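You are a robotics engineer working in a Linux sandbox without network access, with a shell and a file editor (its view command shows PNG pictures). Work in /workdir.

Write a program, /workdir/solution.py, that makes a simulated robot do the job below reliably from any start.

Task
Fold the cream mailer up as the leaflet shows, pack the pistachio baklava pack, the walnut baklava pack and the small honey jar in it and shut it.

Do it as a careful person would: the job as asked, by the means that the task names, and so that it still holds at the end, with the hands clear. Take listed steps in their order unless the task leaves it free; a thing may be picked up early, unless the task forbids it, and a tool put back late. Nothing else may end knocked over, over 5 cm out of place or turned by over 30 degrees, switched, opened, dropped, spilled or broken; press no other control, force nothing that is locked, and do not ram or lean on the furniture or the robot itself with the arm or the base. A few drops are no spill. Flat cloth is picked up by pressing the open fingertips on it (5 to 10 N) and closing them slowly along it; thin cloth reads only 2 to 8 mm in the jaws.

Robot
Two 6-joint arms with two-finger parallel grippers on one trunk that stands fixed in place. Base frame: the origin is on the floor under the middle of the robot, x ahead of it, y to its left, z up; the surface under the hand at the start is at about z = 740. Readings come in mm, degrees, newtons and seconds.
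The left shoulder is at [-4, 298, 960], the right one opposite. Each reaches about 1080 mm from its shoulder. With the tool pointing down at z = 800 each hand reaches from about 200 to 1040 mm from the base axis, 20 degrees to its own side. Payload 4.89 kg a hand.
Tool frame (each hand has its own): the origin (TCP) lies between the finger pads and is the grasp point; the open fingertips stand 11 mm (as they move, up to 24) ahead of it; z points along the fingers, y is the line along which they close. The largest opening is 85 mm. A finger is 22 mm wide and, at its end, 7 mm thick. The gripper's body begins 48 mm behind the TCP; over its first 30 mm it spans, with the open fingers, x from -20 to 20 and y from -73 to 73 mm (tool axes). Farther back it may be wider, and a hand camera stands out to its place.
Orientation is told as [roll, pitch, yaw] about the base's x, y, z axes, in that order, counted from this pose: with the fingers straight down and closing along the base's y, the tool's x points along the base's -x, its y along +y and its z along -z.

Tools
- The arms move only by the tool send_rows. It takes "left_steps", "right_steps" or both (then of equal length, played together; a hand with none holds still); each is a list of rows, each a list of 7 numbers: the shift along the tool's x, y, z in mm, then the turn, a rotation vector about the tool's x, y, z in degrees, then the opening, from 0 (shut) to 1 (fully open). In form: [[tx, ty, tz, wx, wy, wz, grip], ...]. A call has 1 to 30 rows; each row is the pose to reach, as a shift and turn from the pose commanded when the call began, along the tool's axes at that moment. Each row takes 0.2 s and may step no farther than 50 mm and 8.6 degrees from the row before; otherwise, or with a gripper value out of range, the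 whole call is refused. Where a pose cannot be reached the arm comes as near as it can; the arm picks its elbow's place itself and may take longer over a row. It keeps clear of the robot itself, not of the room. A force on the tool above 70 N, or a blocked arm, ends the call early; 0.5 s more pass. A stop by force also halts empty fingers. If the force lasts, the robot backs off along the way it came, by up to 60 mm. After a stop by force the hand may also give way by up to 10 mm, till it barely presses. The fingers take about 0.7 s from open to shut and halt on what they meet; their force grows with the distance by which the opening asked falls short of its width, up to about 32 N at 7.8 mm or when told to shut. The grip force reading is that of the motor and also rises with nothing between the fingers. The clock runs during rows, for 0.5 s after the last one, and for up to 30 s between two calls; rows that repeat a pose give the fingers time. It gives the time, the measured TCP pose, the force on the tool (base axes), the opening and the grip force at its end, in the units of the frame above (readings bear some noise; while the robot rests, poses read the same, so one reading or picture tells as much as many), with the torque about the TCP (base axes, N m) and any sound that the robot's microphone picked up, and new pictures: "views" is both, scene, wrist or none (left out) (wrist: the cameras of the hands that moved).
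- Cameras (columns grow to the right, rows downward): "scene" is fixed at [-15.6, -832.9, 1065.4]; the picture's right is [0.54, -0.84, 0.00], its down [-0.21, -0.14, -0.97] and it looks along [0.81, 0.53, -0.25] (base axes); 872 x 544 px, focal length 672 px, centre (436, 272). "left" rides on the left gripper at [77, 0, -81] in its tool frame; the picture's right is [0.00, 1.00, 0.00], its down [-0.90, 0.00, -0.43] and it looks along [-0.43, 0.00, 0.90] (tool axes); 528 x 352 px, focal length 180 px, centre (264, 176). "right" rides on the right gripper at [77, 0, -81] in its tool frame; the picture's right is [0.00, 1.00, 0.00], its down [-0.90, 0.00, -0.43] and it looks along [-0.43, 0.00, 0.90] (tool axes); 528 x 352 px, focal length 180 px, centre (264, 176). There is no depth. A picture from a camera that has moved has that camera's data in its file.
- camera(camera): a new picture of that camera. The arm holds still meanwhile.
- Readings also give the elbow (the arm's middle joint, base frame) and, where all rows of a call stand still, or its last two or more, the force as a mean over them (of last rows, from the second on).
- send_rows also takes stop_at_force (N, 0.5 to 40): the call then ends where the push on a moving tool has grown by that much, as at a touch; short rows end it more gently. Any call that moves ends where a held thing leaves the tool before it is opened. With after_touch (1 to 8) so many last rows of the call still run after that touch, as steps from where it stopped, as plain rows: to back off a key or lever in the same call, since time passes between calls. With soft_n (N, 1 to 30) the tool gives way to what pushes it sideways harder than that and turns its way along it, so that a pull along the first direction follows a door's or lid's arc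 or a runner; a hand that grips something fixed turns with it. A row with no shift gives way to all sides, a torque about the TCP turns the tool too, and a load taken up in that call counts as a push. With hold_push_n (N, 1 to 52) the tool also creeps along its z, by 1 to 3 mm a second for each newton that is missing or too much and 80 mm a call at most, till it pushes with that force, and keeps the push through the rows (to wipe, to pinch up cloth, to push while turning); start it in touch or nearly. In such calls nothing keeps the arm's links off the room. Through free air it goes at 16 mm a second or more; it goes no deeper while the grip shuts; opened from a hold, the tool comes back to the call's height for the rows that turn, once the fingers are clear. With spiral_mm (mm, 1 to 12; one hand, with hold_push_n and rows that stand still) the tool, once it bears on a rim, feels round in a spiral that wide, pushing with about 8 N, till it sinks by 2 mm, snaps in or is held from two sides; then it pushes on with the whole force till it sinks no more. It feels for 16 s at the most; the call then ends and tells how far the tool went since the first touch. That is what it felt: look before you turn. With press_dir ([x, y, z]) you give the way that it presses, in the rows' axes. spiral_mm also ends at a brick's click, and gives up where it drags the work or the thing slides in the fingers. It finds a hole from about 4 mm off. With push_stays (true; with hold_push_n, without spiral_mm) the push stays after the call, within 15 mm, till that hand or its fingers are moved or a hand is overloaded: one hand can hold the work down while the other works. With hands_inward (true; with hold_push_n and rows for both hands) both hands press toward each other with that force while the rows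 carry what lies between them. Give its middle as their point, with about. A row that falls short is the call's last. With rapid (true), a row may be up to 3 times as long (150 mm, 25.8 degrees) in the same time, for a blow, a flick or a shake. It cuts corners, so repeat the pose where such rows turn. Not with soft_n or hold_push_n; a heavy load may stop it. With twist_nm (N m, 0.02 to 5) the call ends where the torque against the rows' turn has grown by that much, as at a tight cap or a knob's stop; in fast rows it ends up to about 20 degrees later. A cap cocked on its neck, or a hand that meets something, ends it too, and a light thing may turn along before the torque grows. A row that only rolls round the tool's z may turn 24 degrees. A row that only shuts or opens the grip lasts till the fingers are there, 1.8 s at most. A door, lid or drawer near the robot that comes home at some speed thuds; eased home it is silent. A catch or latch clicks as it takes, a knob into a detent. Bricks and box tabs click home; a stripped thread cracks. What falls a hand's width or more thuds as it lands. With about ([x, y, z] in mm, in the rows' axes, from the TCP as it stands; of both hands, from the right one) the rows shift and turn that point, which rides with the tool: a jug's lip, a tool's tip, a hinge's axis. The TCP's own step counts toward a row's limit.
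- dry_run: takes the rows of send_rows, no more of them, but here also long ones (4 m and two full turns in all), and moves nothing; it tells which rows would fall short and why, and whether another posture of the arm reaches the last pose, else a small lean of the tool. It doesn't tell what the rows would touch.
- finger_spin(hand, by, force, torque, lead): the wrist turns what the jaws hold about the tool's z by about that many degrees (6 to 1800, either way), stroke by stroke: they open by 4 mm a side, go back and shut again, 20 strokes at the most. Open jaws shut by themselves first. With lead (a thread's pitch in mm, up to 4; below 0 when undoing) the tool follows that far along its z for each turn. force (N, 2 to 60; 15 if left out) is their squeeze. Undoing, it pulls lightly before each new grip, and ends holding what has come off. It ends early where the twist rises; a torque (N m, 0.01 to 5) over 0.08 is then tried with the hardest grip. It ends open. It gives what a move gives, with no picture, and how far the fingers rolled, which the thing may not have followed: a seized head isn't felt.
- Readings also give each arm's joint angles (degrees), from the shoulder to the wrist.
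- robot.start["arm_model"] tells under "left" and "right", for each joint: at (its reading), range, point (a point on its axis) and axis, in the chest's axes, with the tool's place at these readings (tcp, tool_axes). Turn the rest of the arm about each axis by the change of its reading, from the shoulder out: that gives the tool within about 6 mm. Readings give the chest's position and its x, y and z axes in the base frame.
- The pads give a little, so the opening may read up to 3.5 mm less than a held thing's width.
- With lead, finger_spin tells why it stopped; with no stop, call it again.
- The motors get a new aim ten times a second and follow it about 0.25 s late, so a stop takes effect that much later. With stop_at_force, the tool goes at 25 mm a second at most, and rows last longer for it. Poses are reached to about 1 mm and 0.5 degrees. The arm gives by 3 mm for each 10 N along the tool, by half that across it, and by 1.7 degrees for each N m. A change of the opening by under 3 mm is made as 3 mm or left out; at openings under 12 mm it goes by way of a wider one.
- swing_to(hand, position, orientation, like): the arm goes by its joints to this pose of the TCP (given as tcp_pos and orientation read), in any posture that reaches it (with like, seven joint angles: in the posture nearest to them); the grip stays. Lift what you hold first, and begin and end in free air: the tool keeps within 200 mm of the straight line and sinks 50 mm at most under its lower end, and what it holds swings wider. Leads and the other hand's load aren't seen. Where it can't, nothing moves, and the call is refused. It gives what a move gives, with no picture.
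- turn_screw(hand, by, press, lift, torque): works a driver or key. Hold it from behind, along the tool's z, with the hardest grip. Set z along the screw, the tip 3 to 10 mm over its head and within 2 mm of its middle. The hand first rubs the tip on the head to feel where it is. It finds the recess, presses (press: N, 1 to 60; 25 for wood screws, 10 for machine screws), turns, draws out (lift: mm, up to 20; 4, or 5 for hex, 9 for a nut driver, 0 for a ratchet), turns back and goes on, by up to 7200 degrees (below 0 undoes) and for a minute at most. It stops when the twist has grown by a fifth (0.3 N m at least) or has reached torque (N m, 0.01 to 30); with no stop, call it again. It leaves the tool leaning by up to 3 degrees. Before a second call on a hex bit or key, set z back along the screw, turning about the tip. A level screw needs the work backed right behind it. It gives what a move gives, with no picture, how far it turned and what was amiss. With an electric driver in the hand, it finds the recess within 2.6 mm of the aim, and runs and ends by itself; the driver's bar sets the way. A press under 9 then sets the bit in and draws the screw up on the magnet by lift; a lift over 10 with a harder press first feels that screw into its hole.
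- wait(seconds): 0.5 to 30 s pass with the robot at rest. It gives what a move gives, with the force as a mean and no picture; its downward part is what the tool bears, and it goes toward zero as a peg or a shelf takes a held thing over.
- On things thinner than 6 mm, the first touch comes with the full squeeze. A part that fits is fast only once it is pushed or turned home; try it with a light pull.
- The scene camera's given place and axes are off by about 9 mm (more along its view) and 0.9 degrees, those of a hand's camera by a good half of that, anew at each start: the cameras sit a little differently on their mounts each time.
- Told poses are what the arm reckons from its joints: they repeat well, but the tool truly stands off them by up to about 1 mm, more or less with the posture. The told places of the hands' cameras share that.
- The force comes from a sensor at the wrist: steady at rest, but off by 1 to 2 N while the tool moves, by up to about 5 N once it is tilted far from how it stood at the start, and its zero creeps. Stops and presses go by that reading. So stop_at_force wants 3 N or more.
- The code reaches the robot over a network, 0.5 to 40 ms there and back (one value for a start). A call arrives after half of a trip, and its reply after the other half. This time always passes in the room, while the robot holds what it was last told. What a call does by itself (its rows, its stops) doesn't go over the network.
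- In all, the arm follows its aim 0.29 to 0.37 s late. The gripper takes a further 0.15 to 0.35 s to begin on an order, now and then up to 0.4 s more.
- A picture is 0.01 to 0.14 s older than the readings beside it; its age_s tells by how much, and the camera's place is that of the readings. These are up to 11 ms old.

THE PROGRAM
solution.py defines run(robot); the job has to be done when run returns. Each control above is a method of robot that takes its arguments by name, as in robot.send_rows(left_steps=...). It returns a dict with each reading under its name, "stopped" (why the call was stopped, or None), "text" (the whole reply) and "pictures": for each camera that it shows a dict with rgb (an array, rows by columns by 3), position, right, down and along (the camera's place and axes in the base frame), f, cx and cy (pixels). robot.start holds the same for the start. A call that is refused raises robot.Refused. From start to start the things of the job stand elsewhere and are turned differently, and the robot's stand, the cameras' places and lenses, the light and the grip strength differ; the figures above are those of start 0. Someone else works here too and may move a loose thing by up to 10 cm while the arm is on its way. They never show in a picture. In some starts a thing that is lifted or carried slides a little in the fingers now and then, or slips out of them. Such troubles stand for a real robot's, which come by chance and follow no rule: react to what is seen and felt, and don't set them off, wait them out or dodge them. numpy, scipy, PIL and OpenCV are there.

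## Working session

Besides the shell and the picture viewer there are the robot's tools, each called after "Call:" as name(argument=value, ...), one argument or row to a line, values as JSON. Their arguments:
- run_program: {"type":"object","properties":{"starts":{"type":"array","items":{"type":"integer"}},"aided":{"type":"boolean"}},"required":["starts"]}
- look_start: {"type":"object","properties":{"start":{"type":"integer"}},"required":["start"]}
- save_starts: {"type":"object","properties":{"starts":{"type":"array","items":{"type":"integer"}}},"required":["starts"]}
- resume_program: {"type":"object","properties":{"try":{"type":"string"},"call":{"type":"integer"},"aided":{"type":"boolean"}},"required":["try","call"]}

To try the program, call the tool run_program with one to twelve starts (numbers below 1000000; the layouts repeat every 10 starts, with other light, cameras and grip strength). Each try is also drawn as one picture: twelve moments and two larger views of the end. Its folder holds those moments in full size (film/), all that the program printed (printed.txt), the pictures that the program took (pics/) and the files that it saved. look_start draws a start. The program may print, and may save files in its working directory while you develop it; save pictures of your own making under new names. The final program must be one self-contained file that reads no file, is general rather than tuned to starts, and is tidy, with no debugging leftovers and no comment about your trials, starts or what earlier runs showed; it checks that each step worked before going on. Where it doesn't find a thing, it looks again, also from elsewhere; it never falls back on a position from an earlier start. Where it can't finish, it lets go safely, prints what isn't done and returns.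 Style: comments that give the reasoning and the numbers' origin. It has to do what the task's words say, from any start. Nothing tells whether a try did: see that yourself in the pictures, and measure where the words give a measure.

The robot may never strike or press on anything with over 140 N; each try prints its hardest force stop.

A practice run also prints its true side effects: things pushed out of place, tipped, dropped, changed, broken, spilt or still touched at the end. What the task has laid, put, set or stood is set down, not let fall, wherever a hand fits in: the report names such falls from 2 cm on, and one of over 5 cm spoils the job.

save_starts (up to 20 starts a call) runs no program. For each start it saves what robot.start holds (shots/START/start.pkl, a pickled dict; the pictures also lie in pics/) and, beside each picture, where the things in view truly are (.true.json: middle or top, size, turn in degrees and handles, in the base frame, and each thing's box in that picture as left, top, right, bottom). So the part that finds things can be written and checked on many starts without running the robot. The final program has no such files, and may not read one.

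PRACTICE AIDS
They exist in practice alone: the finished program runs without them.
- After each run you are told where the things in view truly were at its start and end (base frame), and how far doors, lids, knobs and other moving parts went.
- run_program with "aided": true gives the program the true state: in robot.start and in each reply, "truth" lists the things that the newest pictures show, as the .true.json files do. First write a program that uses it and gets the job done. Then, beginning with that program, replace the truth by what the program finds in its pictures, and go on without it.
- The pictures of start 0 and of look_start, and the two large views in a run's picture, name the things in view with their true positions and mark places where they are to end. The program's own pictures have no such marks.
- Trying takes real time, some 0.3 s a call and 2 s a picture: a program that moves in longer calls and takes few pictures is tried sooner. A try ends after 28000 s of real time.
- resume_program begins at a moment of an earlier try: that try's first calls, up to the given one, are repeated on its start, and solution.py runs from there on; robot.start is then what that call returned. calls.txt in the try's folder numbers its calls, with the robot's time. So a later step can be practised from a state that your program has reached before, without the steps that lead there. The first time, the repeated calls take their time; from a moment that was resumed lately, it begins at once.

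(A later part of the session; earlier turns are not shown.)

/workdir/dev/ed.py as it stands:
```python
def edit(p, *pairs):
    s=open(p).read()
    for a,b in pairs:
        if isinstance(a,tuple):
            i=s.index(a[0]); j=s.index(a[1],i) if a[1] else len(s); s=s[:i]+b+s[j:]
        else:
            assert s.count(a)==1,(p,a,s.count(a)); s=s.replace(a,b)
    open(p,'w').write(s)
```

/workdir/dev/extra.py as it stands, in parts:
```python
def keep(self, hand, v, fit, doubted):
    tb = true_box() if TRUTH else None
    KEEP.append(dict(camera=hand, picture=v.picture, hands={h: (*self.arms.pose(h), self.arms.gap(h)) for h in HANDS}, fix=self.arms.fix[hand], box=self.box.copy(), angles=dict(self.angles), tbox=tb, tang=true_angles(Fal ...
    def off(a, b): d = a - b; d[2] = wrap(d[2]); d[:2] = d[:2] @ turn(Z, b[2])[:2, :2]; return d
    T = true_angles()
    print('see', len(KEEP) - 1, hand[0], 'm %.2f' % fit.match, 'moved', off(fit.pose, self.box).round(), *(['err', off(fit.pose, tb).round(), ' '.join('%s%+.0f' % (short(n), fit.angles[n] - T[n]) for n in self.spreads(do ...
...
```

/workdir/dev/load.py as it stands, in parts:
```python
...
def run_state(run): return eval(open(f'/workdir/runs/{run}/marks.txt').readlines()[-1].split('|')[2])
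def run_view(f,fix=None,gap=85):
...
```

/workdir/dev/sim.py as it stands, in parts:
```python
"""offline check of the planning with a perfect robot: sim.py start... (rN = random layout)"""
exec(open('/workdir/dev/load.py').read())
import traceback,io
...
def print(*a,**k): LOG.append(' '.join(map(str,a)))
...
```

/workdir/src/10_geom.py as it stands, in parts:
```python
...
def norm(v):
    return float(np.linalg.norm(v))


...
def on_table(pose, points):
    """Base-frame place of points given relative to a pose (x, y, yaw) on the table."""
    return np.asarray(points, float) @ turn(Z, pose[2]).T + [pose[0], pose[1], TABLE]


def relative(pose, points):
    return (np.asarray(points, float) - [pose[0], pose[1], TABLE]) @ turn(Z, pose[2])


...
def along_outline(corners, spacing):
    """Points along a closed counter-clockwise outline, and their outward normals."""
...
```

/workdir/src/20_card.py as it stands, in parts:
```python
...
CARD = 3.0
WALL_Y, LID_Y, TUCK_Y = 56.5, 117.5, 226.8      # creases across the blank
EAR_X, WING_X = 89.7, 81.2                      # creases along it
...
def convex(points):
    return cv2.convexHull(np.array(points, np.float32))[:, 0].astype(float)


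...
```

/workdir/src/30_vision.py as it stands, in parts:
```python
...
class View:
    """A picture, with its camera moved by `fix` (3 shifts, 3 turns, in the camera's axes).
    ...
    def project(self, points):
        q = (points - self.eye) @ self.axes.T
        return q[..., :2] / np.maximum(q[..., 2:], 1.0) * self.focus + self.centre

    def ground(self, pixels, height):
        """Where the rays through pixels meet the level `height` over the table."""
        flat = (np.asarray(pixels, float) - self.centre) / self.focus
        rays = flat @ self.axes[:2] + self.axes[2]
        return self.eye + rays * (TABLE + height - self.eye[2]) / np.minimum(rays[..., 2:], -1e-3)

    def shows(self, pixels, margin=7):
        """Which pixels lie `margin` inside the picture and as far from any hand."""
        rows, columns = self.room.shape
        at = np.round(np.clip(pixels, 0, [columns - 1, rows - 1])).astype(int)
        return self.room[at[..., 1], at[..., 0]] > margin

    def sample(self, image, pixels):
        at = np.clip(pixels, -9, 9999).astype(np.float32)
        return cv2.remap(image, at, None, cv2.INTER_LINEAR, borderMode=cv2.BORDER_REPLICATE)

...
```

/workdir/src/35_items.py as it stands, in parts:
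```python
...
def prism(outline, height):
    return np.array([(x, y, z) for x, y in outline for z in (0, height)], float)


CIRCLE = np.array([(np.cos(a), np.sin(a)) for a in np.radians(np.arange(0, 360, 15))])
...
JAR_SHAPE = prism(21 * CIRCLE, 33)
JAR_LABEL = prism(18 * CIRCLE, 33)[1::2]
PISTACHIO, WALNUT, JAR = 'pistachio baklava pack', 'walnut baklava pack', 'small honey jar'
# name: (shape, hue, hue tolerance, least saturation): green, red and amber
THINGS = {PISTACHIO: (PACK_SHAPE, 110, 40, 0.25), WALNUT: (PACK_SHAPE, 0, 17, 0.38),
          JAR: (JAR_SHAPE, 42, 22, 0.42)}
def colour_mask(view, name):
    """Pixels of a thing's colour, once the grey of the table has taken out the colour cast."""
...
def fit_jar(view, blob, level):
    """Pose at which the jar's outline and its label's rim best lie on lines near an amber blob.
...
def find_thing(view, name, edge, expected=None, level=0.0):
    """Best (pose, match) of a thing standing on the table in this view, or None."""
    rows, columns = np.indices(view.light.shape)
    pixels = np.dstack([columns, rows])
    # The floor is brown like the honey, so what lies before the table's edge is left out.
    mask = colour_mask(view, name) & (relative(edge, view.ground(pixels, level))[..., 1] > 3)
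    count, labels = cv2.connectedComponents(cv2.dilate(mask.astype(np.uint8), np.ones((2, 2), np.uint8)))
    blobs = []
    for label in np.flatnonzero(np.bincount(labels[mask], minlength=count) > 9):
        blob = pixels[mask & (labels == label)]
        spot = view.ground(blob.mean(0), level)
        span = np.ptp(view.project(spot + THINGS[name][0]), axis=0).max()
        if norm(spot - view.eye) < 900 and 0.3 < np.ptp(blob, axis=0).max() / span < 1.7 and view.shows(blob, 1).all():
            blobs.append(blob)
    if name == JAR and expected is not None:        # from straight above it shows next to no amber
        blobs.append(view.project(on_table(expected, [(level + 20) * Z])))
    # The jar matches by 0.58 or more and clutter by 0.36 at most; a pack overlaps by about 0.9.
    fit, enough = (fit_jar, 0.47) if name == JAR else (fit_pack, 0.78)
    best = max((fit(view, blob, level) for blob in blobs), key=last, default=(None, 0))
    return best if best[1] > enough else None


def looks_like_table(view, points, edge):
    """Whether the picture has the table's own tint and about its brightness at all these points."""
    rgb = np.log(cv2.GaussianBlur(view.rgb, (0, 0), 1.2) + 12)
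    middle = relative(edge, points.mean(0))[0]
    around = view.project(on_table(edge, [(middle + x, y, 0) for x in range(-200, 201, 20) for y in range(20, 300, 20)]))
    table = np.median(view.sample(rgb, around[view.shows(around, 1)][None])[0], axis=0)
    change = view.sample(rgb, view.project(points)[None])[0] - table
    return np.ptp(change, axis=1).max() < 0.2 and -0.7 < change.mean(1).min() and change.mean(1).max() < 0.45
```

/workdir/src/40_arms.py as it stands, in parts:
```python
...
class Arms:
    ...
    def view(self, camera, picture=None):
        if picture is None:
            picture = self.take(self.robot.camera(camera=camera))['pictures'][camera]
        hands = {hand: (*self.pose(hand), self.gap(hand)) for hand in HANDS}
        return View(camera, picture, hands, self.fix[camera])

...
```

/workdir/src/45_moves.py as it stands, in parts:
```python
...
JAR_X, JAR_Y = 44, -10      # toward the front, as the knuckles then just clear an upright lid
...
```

Call:
run_program(
  starts=[32,34,35,37,38,39],
  aided=true,
)

```text
start 32: the program ran to its end; ended at 770 s after 332 calls; force stops 0; side effects: none; picture: runs/063_start32/film.png
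truly, at the start (base frame, mm): cream mailer middle [796.0, 337.0, 741.0], turned -107.0 degrees; pistachio baklava pack middle [742.0, 548.0, 754.0], turned -100.0 degrees; cream mailer inside top [799.0, 336.0, 743.0], turned -107.0 degrees; walnut baklava pack middle [858.0, 596.0, 754.0], turned 177.0 degrees; small honey jar middle [963.0, -67.0, 756.0], turned 180.0 degrees; cream mailer right inner wall middle [738.0, 155.0, 741.0], turned to 0.0 degrees (shut 90.0, open 0.0); cream mailer front wall middle [713.0, 363.0, 741.0], turned to 0.0 degrees (shut 90.0, open 0.0); cream mailer right wall top middle [748.0, 186.0, 741.0], turned to 0.0 degrees (shut 90.0, open 0.0); cream mailer right front ear middle [680.0, 253.0, 741.0], turned to -0.0 degrees (shut 90.0, open 0.0)
truly, at the end (base frame, mm): cream mailer middle [738.0, 120.0, 741.0], turned -88.0 degrees; cream mailer left wall top middle [734.0, 210.0, 802.0], turned to 92.3 degrees (shut 90.0, open 0.0); cream mailer front wall middle [681.0, 118.0, 772.0], turned to 89.5 degrees (shut 90.0, open 0.0); cream mailer tuck flap middle [684.0, 118.0, 771.0], turned to 88.1 degrees (shut 90.0, open 0.0); cream mailer left lid wing middle [736.0, 202.0, 778.0], turned to 89.0 degrees (shut 90.0, open 0.0); cream mailer left outer wall middle [734.0, 213.0, 772.0], turned to 89.6 degrees (shut 90.0, open 0.0); cream mailer left inner wall middle [735.0, 206.0, 772.0], turned to 87.0 degrees (shut 90.0, open 0.0); cream mailer lid middle [739.0, 120.0, 800.0], turned to 91.5 degrees (shut 90.0, open 0.0); cream mailer right wall top middle [742.0, 30.0, 802.0], turned to 92.8 degrees (shut 90.0, open 0.0); cream mailer right inner wall middle [742.0, 34.0, 772.0], turned to 86.5 degrees (shut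 90.0, open 0.0); cream mailer right outer wall middle [742.0, 26.0, 772.0], turned to 89.6 degrees (shut 90.0, open 0.0)
truly, parts that move: cream mailer right inner wall turns from 90 (shut) to 0 (open) degrees: 0 at the start, 0 to 109.6 on the way, 86.5 at the end; cream mailer front wall turns from 90 (shut) to 0 (open) degrees: 0 at the start, 0 to 149.3 on the way, 89.5 at the end; cream mailer right wall top turns from 90 (shut) to 0 (open) degrees: 0 at the start, 0 to 98.8 on the way, 92.8 at the end; cream mailer right front ear turns from 90 (shut) to 0 (open) degrees: -0 at the start, -38.3 to 163.3 on the way, 89.5 at the end; cream mailer left front ear turns from 90 (shut) to 0 (open) degrees: -0 at the start, -38.3 to 165.2 on the way, 89.5 at the end; cream mailer right outer wall turns from 90 (shut) to 0 (open) degrees: -0 at the start, -0 to 90.4 on the way, 89.6 at the end; cream mailer left outer wall turns from 90 (shut) to 0 (open) degrees: -0 at the start, -0 to 90.4 on the way, 89.6 at the end; cream mailer right back ear turns from 90 (shut) to 0 (open) degrees: 0 at the start, -26.8 to 159.5 on the way, 89.5 at the end

start 34: the program ran to its end; ended at 768 s after 342 calls; force stops 0; side effects: none; picture: runs/063_start34/film.png
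truly, at the start (base frame, mm): cream mailer middle [746.0, -295.0, 741.0], turned -159.0 degrees; pistachio baklava pack middle [946.0, -122.0, 754.0], turned 64.0 degrees; cream mailer inside top [748.0, -298.0, 743.0], turned -159.0 degrees; walnut baklava pack middle [1064.0, -196.0, 754.0], turned 4.0 degrees; small honey jar middle [574.0, -590.0, 756.0], turned 45.0 degrees; cream mailer right back ear middle [670.0, -416.0, 741.0], turned to 0.0 degrees (shut 90.0, open 0.0); cream mailer right inner wall middle [568.0, -363.0, 741.0], turned to 0.0 degrees (shut 90.0, open 0.0); cream mailer right lid wing middle [711.0, -494.0, 741.0], turned to 0.0 degrees (shut 90.0, open 0.0); cream mailer right wall top middle [599.0, -351.0, 741.0], turned to 0.0 degrees (shut 90.0, open 0.0); cream mailer right outer wall middle [631.0, -339.0, 741.0], turned to -0.0 degrees (shut 90.0, open 0.0); cream mailer back wall middle [778.0, -376.0, 741.0], turned to -0.0 degrees (shut 90.0, open 0.0); cream mailer lid middle [808.0, -456.0, 741.0], turned to -0.0 degrees (shut 90.0, open 0.0); cream mailer right front ear middle [609.0, -256.0, 741.0], turned to -0.0 degrees (shut 90.0, open 0.0); cream mailer tuck flap middle [837.0, -532.0, 741.0], turned to -0.0 degrees (shut 90.0, open 0.0); cream mailer front wall middle [715.0, -214.0, 741.0], turned to 0.0 degrees (shut 90.0, open 0.0); cream mailer left lid wing middle [906.0, -419.0, 741.0], turned to 0.0 degrees (shut 90.0, open 0.0)
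truly, at the end (base frame, mm): cream mailer middle [718.0, -305.0, 741.0], turned -107.0 degrees; pistachio baklava pack middle [728.0, -260.0, 757.0], turned -16.0 degrees; cream mailer inside top [722.0, -306.0, 743.0], turned -107.0 degrees; walnut baklava pack middle [713.0, -302.0, 757.0], turned -16.0 degrees; small honey jar middle [692.0, -345.0, 759.0], turned 94.0 degrees; cream mailer right wall top middle [693.0, -392.0, 802.0], turned to 92.1 degrees (shut 90.0, open 0.0); cream mailer front wall middle [664.0, -289.0, 772.0], turned to 89.5 degrees (shut 90.0, open 0.0); cream mailer tuck flap middle [667.0, -290.0, 771.0], turned to 88.1 degrees (shut 90.0, open 0.0); cream mailer right lid wing middle [696.0, -384.0, 778.0], turned to 89.0 degrees (shut 90.0, open 0.0); cream mailer lid middle [719.0, -305.0, 800.0], turned to 91.5 degrees (shut 90.0, open 0.0); cream mailer right outer wall middle [692.0, -395.0, 772.0], turned to 89.6 degrees (shut 90.0, open 0.0); cream mailer right inner wall middle [694.0, -388.0, 772.0], turned to 87.2 degrees (shut 90.0, open 0.0); cream mailer left wall top middle [744.0, -219.0, 802.0], turned to 92.8 degrees (shut 90.0, open 0.0); cream mailer left lid wing middle [743.0, -226.0, 778.0], turned to 89.0 degrees (shut 90.0, open 0.0); cream mailer left inner wall middle [743.0, -222.0, 772.0], turned to 86.5 degrees (shut 90.0, open 0.0); cream mailer back wall middle [772.0, -321.0, 772.0], turned to 90.9 degrees (shut 90.0, open 0.0)
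truly, parts that move: cream mailer right back ear turns from 90 (shut) to 0 (open) degrees: 0 at the start, -50.5 to 161.1 on the way, 89.5 at the end; cream mailer right inner wall turns from 90 (shut) to 0 (open) degrees: 0 at the start, -0.1 to 109.4 on the way, 87.2 at the end; cream mailer right lid wing turns from 90 (shut) to 0 (open) degrees: 0 at the start, 0 to 93.3 on the way, 89 at the end; cream mailer right wall top turns from 90 (shut) to 0 (open) degrees: 0 at the start, 0 to 98.6 on the way, 92.1 at the end; cream mailer right outer wall turns from 90 (shut) to 0 (open) degrees: -0 at the start, -0 to 90.4 on the way, 89.6 at the end; cream mailer back wall turns from 90 (shut) to 0 (open) degrees: -0 at the start, -1.4 to 152.6 on the way, 90.9 at the end; cream mailer lid turns from 90 (shut) to 0 (open) degrees: -0 at the start, -27.6 to 91.5 on the way, 91.5 at the end; cream mailer right front ear turns from 90 (shut) to 0 (open) degrees: -0 at the start, -56.5 to 162.8 on the way, 89.5 at the end

start 35: the program ran to its end; ended at 751 s after 312 calls; force stops 0; side effects: none; picture: runs/063_start35/film.png
truly, at the start (base frame, mm): cream mailer middle [705.0, -354.0, 741.0], turned -163.0 degrees; pistachio baklava pack middle [904.0, -58.0, 754.0], turned 48.0 degrees; cream mailer inside top [706.0, -357.0, 743.0], turned -163.0 degrees; walnut baklava pack middle [941.0, -171.0, 754.0], turned 137.0 degrees; small honey jar middle [526.0, -590.0, 756.0], turned -117.0 degrees; cream mailer right inner wall middle [522.0, -411.0, 741.0], turned to 0.0 degrees (shut 90.0, open 0.0); cream mailer right wall top middle [554.0, -401.0, 741.0], turned to 0.0 degrees (shut 90.0, open 0.0); cream mailer right back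 ear middle [621.0, -470.0, 741.0], turned to 0.0 degrees (shut 90.0, open 0.0); cream mailer right outer wall middle [586.0, -391.0, 741.0], turned to -0.0 degrees (shut 90.0, open 0.0); cream mailer left front ear middle [789.0, -237.0, 741.0], turned to -0.0 degrees (shut 90.0, open 0.0); cream mailer front wall middle [679.0, -271.0, 741.0], turned to 0.0 degrees (shut 90.0, open 0.0); cream mailer right lid wing middle [657.0, -550.0, 741.0], turned to 0.0 degrees (shut 90.0, open 0.0); cream mailer right front ear middle [569.0, -306.0, 741.0], turned to -0.0 degrees (shut 90.0, open 0.0)
truly, at the end (base frame, mm): cream mailer middle [714.0, -306.0, 741.0], turned -106.0 degrees; pistachio baklava pack middle [725.0, -257.0, 757.0], turned -16.0 degrees; cream mailer inside top [718.0, -307.0, 743.0], turned -106.0 degrees; walnut baklava pack middle [714.0, -301.0, 757.0], turned 164.0 degrees; small honey jar middle [687.0, -347.0, 759.0], turned -12.0 degrees; cream mailer right wall top middle [689.0, -393.0, 802.0], turned to 92.2 degrees (shut 90.0, open 0.0); cream mailer front wall middle [660.0, -290.0, 772.0], turned to 89.5 degrees (shut 90.0, open 0.0); cream mailer tuck flap middle [662.0, -291.0, 771.0], turned to 88.1 degrees (shut 90.0, open 0.0); cream mailer right lid wing middle [692.0, -385.0, 778.0], turned to 89.0 degrees (shut 90.0, open 0.0); cream mailer lid middle [715.0, -306.0, 800.0], turned to 91.5 degrees (shut 90.0, open 0.0); cream mailer right outer wall middle [688.0, -396.0, 772.0], turned to 89.6 degrees (shut 90.0, open 0.0); cream mailer right inner wall middle [690.0, -389.0, 772.0], turned to 87.2 degrees (shut 90.0, open 0.0); cream mailer left wall top middle [740.0, -220.0, 802.0], turned to 93.1 degrees (shut 90.0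, open 0.0); cream mailer left lid wing middle [738.0, -227.0, 778.0], turned to 89.0 degrees (shut 90.0, open 0.0); cream mailer left inner wall middle [738.0, -223.0, 772.0], turned to 86.2 degrees (shut 90.0, open 0.0); cream mailer back wall middle [768.0, -322.0, 772.0], turned to 90.9 degrees (shut 90.0, open 0.0)
truly, parts that move: cream mailer right inner wall turns from 90 (shut) to 0 (open) degrees: 0 at the start, 0 to 110.3 on the way, 87.2 at the end; cream mailer right wall top turns from 90 (shut) to 0 (open) degrees: 0 at the start, -0.1 to 98.4 on the way, 92.2 at the end; cream mailer right back ear turns from 90 (shut) to 0 (open) degrees: 0 at the start, -29.8 to 161.1 on the way, 89.5 at the end; cream mailer right outer wall turns from 90 (shut) to 0 (open) degrees: -0 at the start, -0 to 90.4 on the way, 89.6 at the end; cream mailer left front ear turns from 90 (shut) to 0 (open) degrees: -0 at the start, -54.2 to 163.4 on the way, 89.5 at the end; cream mailer front wall turns from 90 (shut) to 0 (open) degrees: 0 at the start, 0 to 153.6 on the way, 89.5 at the end; cream mailer right lid wing turns from 90 (shut) to 0 (open) degrees: 0 at the start, 0 to 93.1 on the way, 89 at the end; cream mailer right front ear turns from 90 (shut) to 0 (open) degrees: -0 at the start, -54.2 to 163.4 on the way, 89.5 at the end

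start 37: the program ran to its end; ended at 694 s after 289 calls; force stops 0; side effects: none; picture: runs/063_start37/film.png
truly, at the start (base frame, mm): cream mailer middle [787.0, 249.0, 741.0], turned -83.0 degrees; pistachio baklava pack middle [735.0, 582.0, 754.0], turned -75.0 degrees; cream mailer inside top [791.0, 250.0, 743.0], turned -83.0 degrees; walnut baklava pack middle [901.0, 619.0, 754.0], turned -10.0 degrees; small honey jar middle [741.0, -57.0, 756.0], turned -45.0 degrees; cream mailer right front ear middle [717.0, 124.0, 741.0], turned to -0.0 degrees (shut 90.0, open 0.0); cream mailer left front ear middle [688.0, 352.0, 741.0], turned to -0.0 degrees (shut 90.0, open 0.0); cream mailer left inner wall middle [763.0, 439.0, 741.0], turned to 0.0 degrees (shut 90.0, open 0.0); cream mailer left wall top middle [767.0, 406.0, 741.0], turned to 0.0 degrees (shut 90.0, open 0.0); cream mailer front wall middle [701.0, 238.0, 741.0], turned to 0.0 degrees (shut 90.0, open 0.0); cream mailer left outer wall middle [772.0, 372.0, 741.0], turned to -0.0 degrees (shut 90.0, open 0.0); cream mailer right inner wall middle [811.0, 60.0, 741.0], turned to 0.0 degrees (shut 90.0, open 0.0); cream mailer right wall top middle [807.0, 93.0, 741.0], turned to 0.0 degrees (shut 90.0, open 0.0); cream mailer right outer wall middle [803.0, 126.0, 741.0], turned to -0.0 degrees (shut 90.0, open 0.0)
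truly, at the end (base frame, mm): cream mailer middle [688.0, 187.0, 741.0], turned -89.0 degrees; cream mailer left wall top middle [686.0, 277.0, 802.0], turned to 92.1 degrees (shut 90.0, open 0.0); cream mailer front wall middle [631.0, 186.0, 772.0], turned to 89.5 degrees (shut 90.0, open 0.0); cream mailer tuck flap middle [634.0, 186.0, 771.0], turned to 88.1 degrees (shut 90.0, open 0.0); cream mailer lid middle [688.0, 187.0, 800.0], turned to 91.5 degrees (shut 90.0, open 0.0); cream mailer left lid wing middle [687.0, 269.0, 778.0], turned to 89.0 degrees (shut 90.0, open 0.0); cream mailer left outer wall middle [686.0, 280.0, 772.0], turned to 89.6 degrees (shut 90.0, open 0.0); cream mailer left inner wall middle [686.0, 273.0, 772.0], turned to 87.3 degrees (shut 90.0, open 0.0); cream mailer right wall top middle [690.0, 97.0, 802.0], turned to 92.7 degrees (shut 90.0, open 0.0); cream mailer right inner wall middle [690.0, 101.0, 772.0], turned to 86.6 degrees (shut 90.0, open 0.0); cream mailer right outer wall middle [690.0, 93.0, 772.0], turned to 89.6 degrees (shut 90.0, open 0.0)
truly, parts that move: cream mailer right front ear turns from 90 (shut) to 0 (open) degrees: -0 at the start, -44.7 to 162.9 on the way, 89.5 at the end; cream mailer left front ear turns from 90 (shut) to 0 (open) degrees: -0 at the start, -44.7 to 164.3 on the way, 89.5 at the end; cream mailer left inner wall turns from 90 (shut) to 0 (open) degrees: 0 at the start, 0 to 108.8 on the way, 87.3 at the end; cream mailer left wall top turns from 90 (shut) to 0 (open) degrees: 0 at the start, -0.1 to 98.4 on the way, 92.1 at the end; cream mailer front wall turns from 90 (shut) to 0 (open) degrees: 0 at the start, 0 to 151 on the way, 89.5 at the end; cream mailer left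 outer wall turns from 90 (shut) to 0 (open) degrees: -0 at the start, -0 to 90.4 on the way, 89.6 at the end; cream mailer right inner wall turns from 90 (shut) to 0 (open) degrees: 0 at the start, 0 to 110.1 on the way, 86.6 at the end; cream mailer right wall top turns from 90 (shut) to 0 (open) degrees: 0 at the start, 0 to 98.2 on the way, 92.7 at the end

start 38: the program ran to its end; ended at 731 s after 301 calls; force stops 0; side effects: none; picture: runs/063_start38/film.png
truly, at the start (base frame, mm): cream mailer middle [699.0, -322.0, 741.0], turned -126.0 degrees; pistachio baklava pack middle [934.0, -87.0, 754.0], turned -95.0 degrees; cream mailer inside top [702.0, -324.0, 743.0], turned -126.0 degrees; walnut baklava pack middle [978.0, -278.0, 754.0], turned -11.0 degrees; small honey jar middle [618.0, -639.0, 756.0], turned -164.0 degrees; cream mailer right inner wall middle [587.0, -477.0, 741.0], turned to 0.0 degrees (shut 90.0, open 0.0); cream mailer right wall top middle [607.0, -450.0, 741.0], turned to 0.0 degrees (shut 90.0, open 0.0); cream mailer right outer wall middle [626.0, -422.0, 741.0], turned to -0.0 degrees (shut 90.0, open 0.0); cream mailer right back ear middle [701.0, -465.0, 741.0], turned to 0.0 degrees (shut 90.0, open 0.0); cream mailer right front ear middle [562.0, -365.0, 741.0], turned to -0.0 degrees (shut 90.0, open 0.0); cream mailer left front ear middle [697.0, -178.0, 741.0], turned to -0.0 degrees (shut 90.0, open 0.0); cream mailer right lid wing middle [778.0, -508.0, 741.0], turned to 0.0 degrees (shut 90.0, open 0.0); cream mailer back wall middle [770.0, -373.0, 741.0], turned to -0.0 degrees (shut 90.0, open 0.0); cream mailer left inner wall middle [811.0, -167.0, 741.0], turned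 to 0.0 degrees (shut 90.0, open 0.0); cream mailer front wall middle [629.0, -271.0, 741.0], turned to 0.0 degrees (shut 90.0, open 0.0); cream mailer left wall top middle [791.0, -194.0, 741.0], turned to 0.0 degrees (shut 90.0, open 0.0)
truly, at the end (base frame, mm): cream mailer middle [709.0, -315.0, 741.0], turned -107.0 degrees; pistachio baklava pack middle [723.0, -269.0, 757.0], turned 164.0 degrees; cream mailer inside top [713.0, -316.0, 743.0], turned -107.0 degrees; walnut baklava pack middle [712.0, -312.0, 757.0], turned -16.0 degrees; small honey jar middle [691.0, -355.0, 759.0], turned -59.0 degrees; cream mailer right wall top middle [683.0, -401.0, 802.0], turned to 92.3 degrees (shut 90.0, open 0.0); cream mailer front wall middle [655.0, -299.0, 772.0], turned to 89.5 degrees (shut 90.0, open 0.0); cream mailer tuck flap middle [657.0, -299.0, 771.0], turned to 88.1 degrees (shut 90.0, open 0.0); cream mailer right lid wing middle [686.0, -394.0, 778.0], turned to 89.0 degrees (shut 90.0, open 0.0); cream mailer lid middle [710.0, -315.0, 800.0], turned to 91.5 degrees (shut 90.0, open 0.0); cream mailer right outer wall middle [682.0, -404.0, 772.0], turned to 89.6 degrees (shut 90.0, open 0.0); cream mailer right inner wall middle [684.0, -398.0, 772.0], turned to 87.0 degrees (shut 90.0, open 0.0); cream mailer left wall top middle [735.0, -228.0, 802.0], turned to 92.9 degrees (shut 90.0, open 0.0); cream mailer left lid wing middle [733.0, -236.0, 778.0], turned to 89.0 degrees (shut 90.0, open 0.0); cream mailer left inner wall middle [734.0, -232.0, 772.0], turned to 86.4 degrees (shut 90.0, open 0.0); cream mailer back wall middle [763.0, -331.0, 772.0], turned to 90.9 degrees (shut 90.0, open 0.0)
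truly, parts that move: cream mailer right inner wall turns from 90 (shut) to 0 (open) degrees: 0 at the start, -0.1 to 110 on the way, 87 at the end; cream mailer right wall top turns from 90 (shut) to 0 (open) degrees: 0 at the start, 0 to 99.1 on the way, 92.3 at the end; cream mailer right outer wall turns from 90 (shut) to 0 (open) degrees: -0 at the start, -0 to 90.4 on the way, 89.6 at the end; cream mailer right back ear turns from 90 (shut) to 0 (open) degrees: 0 at the start, -47.6 to 161.4 on the way, 89.5 at the end; cream mailer right front ear turns from 90 (shut) to 0 (open) degrees: -0 at the start, -38.9 to 163.4 on the way, 89.5 at the end; cream mailer left front ear turns from 90 (shut) to 0 (open) degrees: -0 at the start, -38.9 to 162.6 on the way, 89.5 at the end; cream mailer right lid wing turns from 90 (shut) to 0 (open) degrees: 0 at the start, 0 to 92.9 on the way, 89 at the end; cream mailer back wall turns from 90 (shut) to 0 (open) degrees: -0 at the start, -1.5 to 151.7 on the way, 90.9 at the end

start 39: the program ran to its end; ended at 718 s after 302 calls; force stops 0; side effects: none; picture: runs/063_start39/film.png
truly, at the start (base frame, mm): cream mailer middle [746.0, 281.0, 741.0], turned -82.0 degrees; pistachio baklava pack middle [931.0, 489.0, 754.0], turned 4.0 degrees; cream mailer inside top [750.0, 281.0, 743.0], turned -82.0 degrees; walnut baklava pack middle [735.0, 563.0, 754.0], turned 151.0 degrees; small honey jar middle [735.0, 10.0, 756.0], turned -177.0 degrees; cream mailer right front ear middle [677.0, 155.0, 741.0], turned to -0.0 degrees (shut 90.0, open 0.0); cream mailer right inner wall middle [772.0, 92.0, 741.0], turned to 0.0 degrees (shut 90.0, open 0.0); cream mailer right wall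 top middle [767.0, 125.0, 741.0], turned to 0.0 degrees (shut 90.0, open 0.0); cream mailer left front ear middle [645.0, 383.0, 741.0], turned to -0.0 degrees (shut 90.0, open 0.0); cream mailer right outer wall middle [763.0, 158.0, 741.0], turned to -0.0 degrees (shut 90.0, open 0.0); cream mailer left inner wall middle [719.0, 470.0, 741.0], turned to 0.0 degrees (shut 90.0, open 0.0); cream mailer left wall top middle [724.0, 437.0, 741.0], turned to 0.0 degrees (shut 90.0, open 0.0); cream mailer left outer wall middle [728.0, 404.0, 741.0], turned to -0.0 degrees (shut 90.0, open 0.0); cream mailer front wall middle [660.0, 269.0, 741.0], turned to 0.0 degrees (shut 90.0, open 0.0); cream mailer left back ear middle [815.0, 407.0, 741.0], turned to 0.0 degrees (shut 90.0, open 0.0); cream mailer right back ear middle [846.0, 179.0, 741.0], turned to 0.0 degrees (shut 90.0, open 0.0)
truly, at the end (base frame, mm): cream mailer middle [688.0, 242.0, 741.0], turned -89.0 degrees; cream mailer front wall middle [631.0, 241.0, 772.0], turned to 89.5 degrees (shut 90.0, open 0.0); cream mailer tuck flap middle [634.0, 241.0, 771.0], turned to 88.1 degrees (shut 90.0, open 0.0); cream mailer left wall top middle [686.0, 332.0, 802.0], turned to 91.6 degrees (shut 90.0, open 0.0); cream mailer lid middle [688.0, 242.0, 800.0], turned to 91.5 degrees (shut 90.0, open 0.0); cream mailer left lid wing middle [687.0, 325.0, 778.0], turned to 89.0 degrees (shut 90.0, open 0.0); cream mailer left inner wall middle [686.0, 328.0, 772.0], turned to 87.7 degrees (shut 90.0, open 0.0); cream mailer left outer wall middle [686.0, 336.0, 772.0], turned to 89.6 degrees (shut 90.0, open 0.0); cream mailer right wall top middle [689.0, 152.0, 802.0], turned to 93.5 degrees (shut 90.0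, open 0.0); cream mailer right lid wing middle [690.0, 160.0, 778.0], turned to 89.0 degrees (shut 90.0, open 0.0); cream mailer right inner wall middle [689.0, 156.0, 772.0], turned to 85.9 degrees (shut 90.0, open 0.0); cream mailer right outer wall middle [689.0, 149.0, 772.0], turned to 89.6 degrees (shut 90.0, open 0.0)
truly, parts that move: cream mailer right front ear turns from 90 (shut) to 0 (open) degrees: -0 at the start, -46.1 to 164.5 on the way, 89.5 at the end; cream mailer right inner wall turns from 90 (shut) to 0 (open) degrees: 0 at the start, 0 to 108 on the way, 85.9 at the end; cream mailer right wall top turns from 90 (shut) to 0 (open) degrees: 0 at the start, 0 to 98.6 on the way, 93.5 at the end; cream mailer left front ear turns from 90 (shut) to 0 (open) degrees: -0 at the start, -46.1 to 162.6 on the way, 89.5 at the end; cream mailer right outer wall turns from 90 (shut) to 0 (open) degrees: -0 at the start, -0 to 90.4 on the way, 89.6 at the end; cream mailer left inner wall turns from 90 (shut) to 0 (open) degrees: 0 at the start, 0 to 109.8 on the way, 87.7 at the end; cream mailer left wall top turns from 90 (shut) to 0 (open) degrees: 0 at the start, -0.1 to 98.2 on the way, 91.6 at the end; cream mailer left outer wall turns from 90 (shut) to 0 (open) degrees: -0 at the start, -0 to 90.4 on the way, 89.6 at the end
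```

```bash
cd /workdir; for s in 061_start29 061_start30 061_start31 063_start32 063_start34 063_start35 063_start37 063_start38 063_start39; do echo "=== $s"; grep -v "held thing left the tool\|force on the tool changed\|click, click" runs/$s/log.txt | grep "inside\|!\|lost\|TROUBLE\|gap\|draw\|held [0-9]" | cut -c1-130 | awk '/gap/{if($2<40)print;next} /held/{gsub(/[\[\]]/," ");if($5*$5+$6*$6+$7*$7>16)print;next} {print}' ; done
```

```text
=== 061_start29
  inside 18 pist ('0.94', array([17.5,  4.8])) true [17. -1. 17.]
  inside 20 pist ('0.93', array([35.5,  3.2])) true [36. -0. 17.]
  inside 22 pist ('0.94', array([47.9,  5.3])) true [47.  -1.8 17. ]
  inside 25 waln ('0.95', array([-18.3,   4.4])) true [-19.    0.3  17. ]
  inside 27 waln ('0.95', array([4.8, 4.1])) true [ 5.  -0.1 17. ]
  inside 30 smal ('0.49', array([-44.6,  -9. ])) true [-43.2 -10.2  19. ]
=== 061_start30
  inside 17 pist ('0.93', array([-17.2,   3.9])) true [-16.7   0.7  17. ]
  inside 19 pist ('0.91', array([-41.5,   7.9])) true [-39.6   0.8  17. ]
  inside 21 pist ('0.92', array([-48.2,   6.3])) true [-46.6  -0.1  17. ]
  inside 24 waln ('0.95', array([19. ,  2.5])) true [18.9 -1.1 17. ]
  inside 26 waln ('0.94', array([-1.8,  4.1])) true [-4.1 -0.1 17. ]
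  gap 35.6 0.0
  inside 29 smal ('0.63', array([47.1, -9.6])) true [ 46.3 -10.4  19. ]
=== 061_start31
  inside 18 pist ('0.95', array([-17.3,   7.1])) true [-18.2   2.4  17. ]
  inside 20 pist ('0.94', array([-46.2,   5.3])) true [-45.2   2.4  17. ]
  inside 23 waln ('0.95', array([19. ,  0.7])) true [18.  -1.4 17. ]
  inside 25 waln ('0.94', array([-3.8,  2.8])) true [-3.9 -1.  17. ]
  gap 35.2 0.0
  inside 28 smal ('0.61', array([46.4, -8.2])) true [46.  -9.4 19. ]
=== 063_start32
  inside 19 pist ('0.95', array([17.9,  3.4])) true [17. -1. 17.]
  inside 21 pist ('0.94', array([40.2,  3.9])) true [40.  -0.7 17. ]
  inside 23 pist ('0.95', array([50.6,  4.8])) true [50.   0.1 17. ]
  inside 26 waln ('0.97', array([-18.3,   3.5])) true [-19.    0.3  17. ]
  inside 28 waln ('0.94', array([5.5, 4.9])) true [ 6.   0.9 17. ]
  inside 31 smal ('0.55', array([-45.3,  -8.8])) true [-45.2 -10.2  19. ]
=== 063_start34
  draw walnut baklava pack right [-173.2  100.     0. ] 29.0 18.0
  inside 19 pist ('0.97', array([-17. ,   3.9])) true [-17.    1.7  17. ]
  inside 21 pist ('0.96', array([-43.7,   4.8])) true [-43.7   0.7  17. ]
  inside 24 waln ('0.96', array([19. ,  1.3])) true [18.  -1.4 17. ]
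  inside 26 waln ('0.95', array([-1.7,  1.2])) true [-2.6 -1.7 17. ]
  inside 29 smal ('0.58', array([45.2, -9. ])) true [44.1 -9.9 19. ]
=== 063_start35
  inside 19 pist ('0.95', array([-17.4,   3.3])) true [-17.5  -0.5  17. ]
  inside 21 pist ('0.94', array([-43.4,   4.4])) true [-43.2  -1.2  17. ]
  inside 24 waln ('0.97', array([18.3,  2.4])) true [17.5  0.5 17. ]
  inside 26 waln ('0.97', array([-4.9,  2.6])) true [-5.1 -0.3 17. ]
  inside 29 smal ('0.61', array([ 46.2, -10.1])) true [ 46.3 -10.4  19. ]
=== 063_start37
  inside 17 pist ('0.93', array([18.1,  4.6])) true [18. -2. 17.]
  inside 19 pist ('0.91', array([45.4,  5. ])) true [45. -1. 17.]
  inside 22 waln ('0.92', array([-17.4,   2.4])) true [-18.  -3.  17.]
  inside 24 waln ('0.93', array([4. , 3.8])) true [ 4. -2. 17.]
  inside 27 smal ('0.49', array([-44.9,  -8.6])) true [-45. -10.  19.]
=== 063_start38
  inside 18 pist ('0.93', array([-16.7,   2. ])) true [-17.2  -1.5  17. ]
  inside 20 pist ('0.92', array([-43.1,   4.6])) true [-44.1  -1.5  17. ]
  inside 23 waln ('0.95', array([17.7,  4.5])) true [17.5  0.5 17. ]
  inside 25 waln ('0.96', array([-2.2,  2.8])) true [-3.2  0.2 17. ]
  inside 28 smal ('0.61', array([44.7, -7.7])) true [44.1 -9.9 19. ]
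=== 063_start39
  held 0 off (tool)   1.1 -1.9  3.4  tilt 1
  inside 18 pist ('0.94', array([18.5,  4.1])) true [18. -2. 17.]
  inside 20 pist ('0.89', array([44.2,  2.2])) true [45. -3. 17.]
  inside 23 waln ('0.96', array([-18.3,   5.2])) true [-18.   1.  17.]
  inside 25 waln ('0.97', array([4.4, 3.5])) true [ 5.  1. 17.]
  inside 28 smal ('0.52', array([-44.2,  -8.2])) true [-43.  -9.  19.]
```

```bash
cd /workdir; cat > /tmp/j3.py <<'E'
exec(open('/workdir/dev/load.py').read())
T=[]
for f in sorted(glob.glob('/workdir/runs/0[56]*/keep.pkl')):
    if f<'/workdir/runs/057': continue
    for k in pickle.load(open(f,'rb')):
        if k.get('inside')==JAR:
            v=View(k['camera'],k['picture'],k['hands'],k['fix']); e=np.r_[on_table(k['box'],[k['side']*JAR_X,JAR_Y,0])[:2],0]
            p,s=fit_jar(v,v.project(on_table(e,[(CARD+20)*Z])),CARD)
            t=k['things'][JAR]; 
            if abs(relative(k['box'],t['centre'])[0])>80: continue
            print(f[14:25],'%.2f'%s,p[:2]-t['centre'][:2])
            if f>'/workdir/runs/061':
                c=v.project(on_table(p,20*Z)).astype(int); im=v.rgb[c[1]-30:c[1]+30,c[0]-30:c[0]+30].astype(np.uint8); im=cv2.resize(im,None,fx=5,fy=5,interpolation=cv2.INTER_CUBIC)
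                cv2.putText(im,'%.2f'%s,(5,25),0,.8,(255,0,0),2); T.append(im)
T+=[0*T[0]]*(-len(T)%5)
Image.fromarray(np.vstack([np.hstack(T[i:i+5]) for i in range(0,len(T),5)])).save('/tmp/v.png')
E
python3 /tmp/j3.py
```

```text
057_start21 0.59 [ 1.2 -0.8]
057_start22 0.55 [0.8 0.1]
057_start24 0.59 [0.2 0.2]
057_start25 0.56 [0.9 0.3]
057_start27 0.55 [0.9 0.3]
058_start23 0.58 [ 0.3 -0.4]
058_start28 0.60 [ 0.5 -0.7]
058_start33 0.59 [ 1.8 -0.5]
058_start36 0.52 [-3.  -0.5]
061_start29 0.49 [1.2 1.7]
061_start30 0.63 [ 0.5 -1. ]
061_start31 0.61 [ 2.5 -1.2]
063_start32 0.55 [ 0.  -0.1]
063_start34 0.58 [ 1.4 -1.3]
063_start35 0.61 [ 1.  -0.1]
063_start37 0.49 [ 0.6 -0.1]
063_start38 0.60 [ 1.5 -0.7]
063_start39 0.52 [1.5 1.5]
```

View /tmp/v.png

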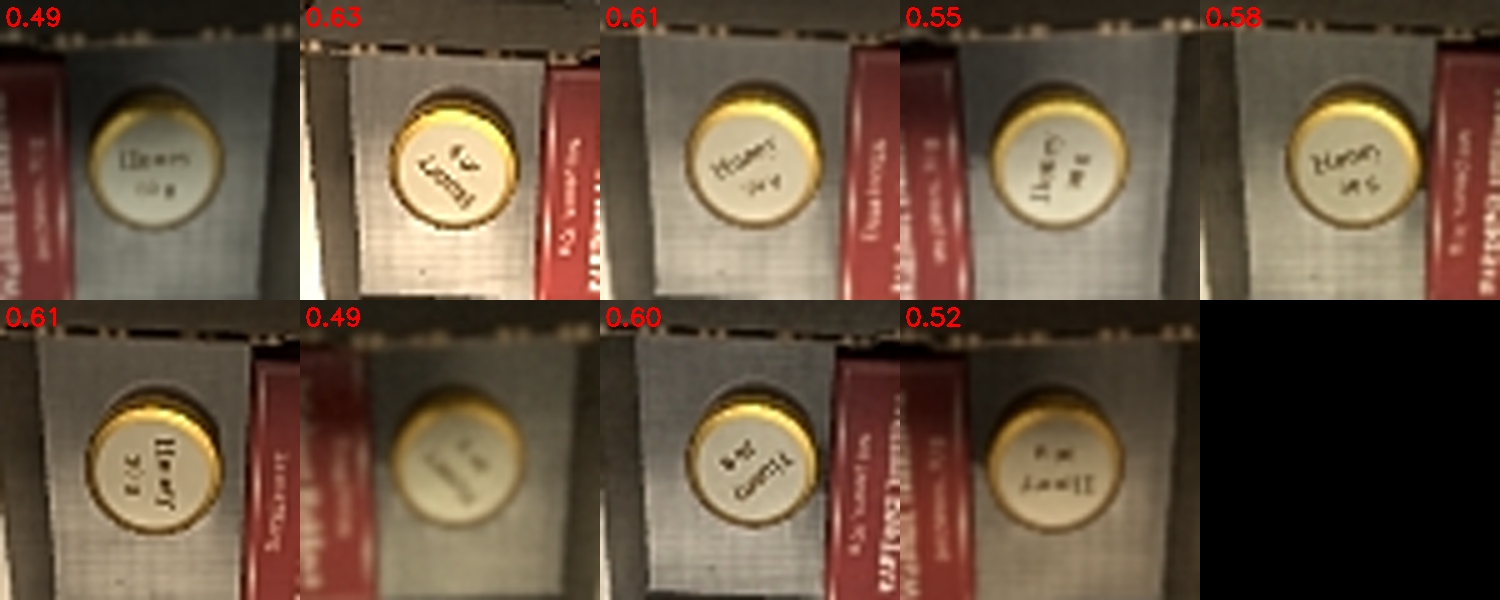

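```bash
cd /workdir; cat > /tmp/j4.py <<'E'
exec(open('/workdir/dev/load.py').read())
neg=[];pos=[]
for f in sorted(glob.glob('/workdir/runs/0[56]*/keep.pkl')):
    if f<'/workdir/runs/057': continue
    for k in pickle.load(open(f,'rb')):
        if 'inside' in k:
            v=View(k['camera'],k['picture'],k['hands'],k['fix']); e=np.r_[on_table(k['box'],[k['side']*JAR_X,JAR_Y,0])[:2],0]
            p,s=fit_jar(v,v.project(on_table(e,[(CARD+20)*Z])),CARD)
            t=k['things'][JAR]; there=abs(relative(k['box'],t['centre'])[0])<80
            px=v.project(on_table(p,(CARD+33)*Z+np.c_[CIRCLE*20,0*CIRCLE[:,0]])); m=cv2.dilate(colour_mask(v,JAR).astype(np.uint8),np.ones((3,3),np.uint8))
            (pos if there else neg).append((s,v.sample(m,px[None])[0].mean()))
np.set_printoptions(precision=2)
print(np.array(sorted(pos)).T); print(len(neg)); print(np.array(sorted(neg))[-15:].T)
E
python3 /tmp/j4.py; grep -h "seen (array(\[.*, *0\. *\])" runs/0[56]*/log.txt | grep -o "float64(0\.[0-9][0-9]" | sort | uniq -c | head -8; ls dev shots
```

```text
[[0.49 0.49 0.52 0.52 0.55 0.55 0.55 0.56 0.58 0.58 0.59 0.59 0.59 0.6  0.6  0.61 0.61 0.63]
 [0.46 0.5  0.58 0.42 0.5  0.42 0.58 0.58 0.54 0.54 0.62 0.54 0.71 0.58 0.67 0.92 0.54 0.79]]
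88
[[0.38 0.39 0.39 0.39 0.39 0.39 0.39 0.4  0.4  0.4  0.4  0.41 0.41 0.41 0.42]
 [0.   0.   0.   0.   0.   0.   0.   0.   0.   0.   0.   0.   0.   0.   0.  ]]
      3 float64(0.54
      2 float64(0.55
      1 float64(0.57
      5 float64(0.58
      6 float64(0.59
      1 float64(0.60
      2 float64(0.61
      2 float64(0.62
dev:
b1.py
b2.py
cal1.pkl
cal1.py
crop.py
e1.py
e2.py
e3.py
e4.py
e5.py
e6.py
e7.py
ed.py
extra.py
hooks.py
j1.py
j2.py
keeps.py
lib.py
load.py
mk.py
o1.py
o2.py
o3.py
o4.py
o5.py
o6.py
o7.py
opt.py
rect.py
rect2.py
sheet.py
sil.py
sim.py
steps.sh
t1.py
t10.py
t11.py
t12.py
t13.py
t14.py
t15.py
t16.py
t17.py
t18.py
t19.py
t2.py
t20.py
t21.py
t22.py
t23.py
t24.py
t25.py
t26.py
t27.py
t28.py
t3.py
t4.py
t5.py
t6.py
t7.py
t8.py
t9.py
tab.py
v1.py
v2.py
v3.py

shots:
0
1
10
11
12
13
14
15
16
17
18
19
2
20
21
22
23
24
25
26
27
28
29
3
32
36
37
39
4
42
46
47
49
5
52
6
62
7
8
9
```

```bash
cd /workdir; cat > /tmp/j5.py <<'E'
exec(open('/workdir/dev/load.py').read())
out=[]; _fit=fit_jar
def fit_jar(view,blob,level):
    p,s=_fit(view,blob,level)
    ring=along_outline(convex(view.project(on_table(p,JAR_SHAPE*[.93,.93,1]+level*Z))),1)[0]
    m=cv2.dilate(colour_mask(view,JAR).astype(np.uint8),np.ones((3,3),np.uint8))
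    c=view.project(on_table(p,20*Z)).astype(int); r=int(max(np.ptp(ring,axis=0).max(),12)); im=cv2.copyMakeBorder(view.rgb.astype(np.uint8),200,200,200,200,0); c=c.clip(0,[527,351])+200; r=min(r,190)
    out.append((s,view.sample(m,ring[None])[0].mean(),norm(on_table(p,0*Z)-view.eye),cv2.resize(im[c[1]-r:c[1]+r,c[0]-r:c[0]+r],(100,100)),cur))
    return p,s
runs=[r.split('/')[-1] for r in sorted(glob.glob('/workdir/runs/0[56]*_start*')) if r.split('/')[-1][:3] in('057','058','061','063')][int(sys.argv[1])::2]
for run in runs:
    S=run_state(run); F=[f for f in sorted(glob.glob(f'/workdir/runs/{run}/pics/*.png')) if 'scene' not in f and '000_' not in f][:18]
    for f in F:
        cur=f[14:]; find_thing(run_view(f,S['fix']),JAR,np.array(S['edge']))
pickle.dump(out,open('/tmp/j5_%s.pkl'%sys.argv[1],'wb'))
E
(python3 /tmp/j5.py 0 & python3 /tmp/j5.py 1; wait); python3 - <<'E'
import pickle,numpy as np,cv2
from PIL import Image
o=sorted(pickle.load(open('/tmp/j5_0.pkl','rb'))+pickle.load(open('/tmp/j5_1.pkl','rb')),key=lambda r:r[0])
print(len(o),np.histogram([r[0] for r in o],np.arange(0,.8,.04)))
m=[r for r in o if .33<r[0]<.52]; print(len(m)); m=m[::max(1,len(m)//84+ (len(m)%84>0))]
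T=[]
for s,a,d,im,f in m:
    im=im.copy(); cv2.putText(im,'%.2f %.2f'%(s,a),(2,12),0,.42,(0,255,255),1); cv2.putText(im,'%d'%d,(2,96),0,.42,(0,255,255),1); T.append(im)
T+=[0*T[0]]*(-len(T)%12)
Image.fromarray(np.vstack([np.hstack(T[i:i+12]) for i in range(0,len(T),12)])).save('/tmp/v.png')
print('amber of good',np.percentile([r[1] for r in o if r[0]>.52],[0,2,10,50]))
E
```

```text
340 (array([ 4, 13, 30, 41, 51, 35, 26,  8,  7,  7,  3,  3,  1,  2,  2,  6, 46,
       50,  3]), array([0.  , 0.04, 0.08, 0.12, 0.16, 0.2 , 0.24, 0.28, 0.32, 0.36, 0.4 ,
       0.44, 0.48, 0.52, 0.56, 0.6 , 0.64, 0.68, 0.72, 0.76]))
20
amber of good [0.13186813 0.17406396 0.22219061 0.40909091]
```

View /tmp/v.png

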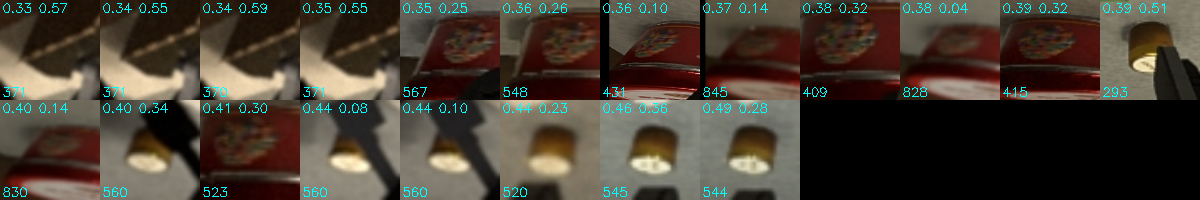

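```bash
cd /workdir; cat > /tmp/e6.py <<'E'
exec(open('dev/ed.py').read())
edit('src/35_items.py',
 (("    count, labels = cv2.connectedComponents(","def looks_like_table"),
'''    widened = cv2.dilate(mask.astype(np.uint8), np.ones((2, 2), np.uint8))
    count, labels = cv2.connectedComponents(widened)
    # The jar matches by 0.49 or more and clutter by 0.42 at most; a pack overlaps by about 0.9.
    fit, enough = (fit_jar, 0.47) if name == JAR else (fit_pack, 0.78)
    fits = []
    for label in np.flatnonzero(np.bincount(labels[mask], minlength=count) > 9):
        blob = pixels[mask & (labels == label)]
        spot = view.ground(blob.mean(0), level)
        size = np.ptp(blob, axis=0).max() / np.ptp(view.project(spot + THINGS[name][0]), axis=0).max()
        if norm(spot - view.eye) < 900 and 0.3 < size < 1.7 and view.shows(blob, 1).all():
            fits.append(fit(view, blob, level))
    if name == JAR and expected is not None:
        # From straight above only its cap's rim is amber: too thin for a blob, but telling.
        pose, match = fit_jar(view, view.project(on_table(expected, [(level + 20) * Z])), level)
        rim = view.project(on_table(pose, JAR_RIM + level * Z))
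        fits.append((pose, match + 0.1 * (view.sample(widened, rim[None]).mean() > 0.15)))
    return max((f for f in fits if f[1] > enough), key=last, default=None)


'''),
 ("JAR_LABEL = prism(18 * CIRCLE, 33)[1::2]\n","JAR_LABEL, JAR_RIM = (prism(radius * CIRCLE, 33)[1::2] for radius in (18, 20))\n"))
E
python3 /tmp/e6.py; cat > /tmp/j4.py <<'E'
exec(open('/workdir/dev/load.py').read())
neg=[];pos=[]
for f in sorted(glob.glob('/workdir/runs/0[56]*/keep.pkl')):
    if f<'/workdir/runs/057': continue
    for k in pickle.load(open(f,'rb')):
        if 'inside' in k:
            v=View(k['camera'],k['picture'],k['hands'],k['fix']); e=np.r_[on_table(k['box'],[k['side']*JAR_X,JAR_Y,0])[:2],0]
            r=find_thing(v,JAR,k['edge'],e,CARD); s=0
            if r is not None:
                x,y,_=relative(k['box'],on_table(r[0],0*Z)); s=r[1] if abs(x)<WING_X and abs(y)<WALL_Y else 0
            t=k['things'][JAR]; there=abs(relative(k['box'],t['centre'])[0])<80
            (pos if there else neg).append(s)
np.set_printoptions(precision=2)
print(np.sort(pos)); print(len(neg),max(neg))
E
python3 /tmp/j4.py
```

```text
[0.59 0.59 0.62 0.62 0.65 0.65 0.65 0.66 0.68 0.68 0.69 0.69 0.69 0.7  0.7  0.71 0.71 0.73]
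88 0
```

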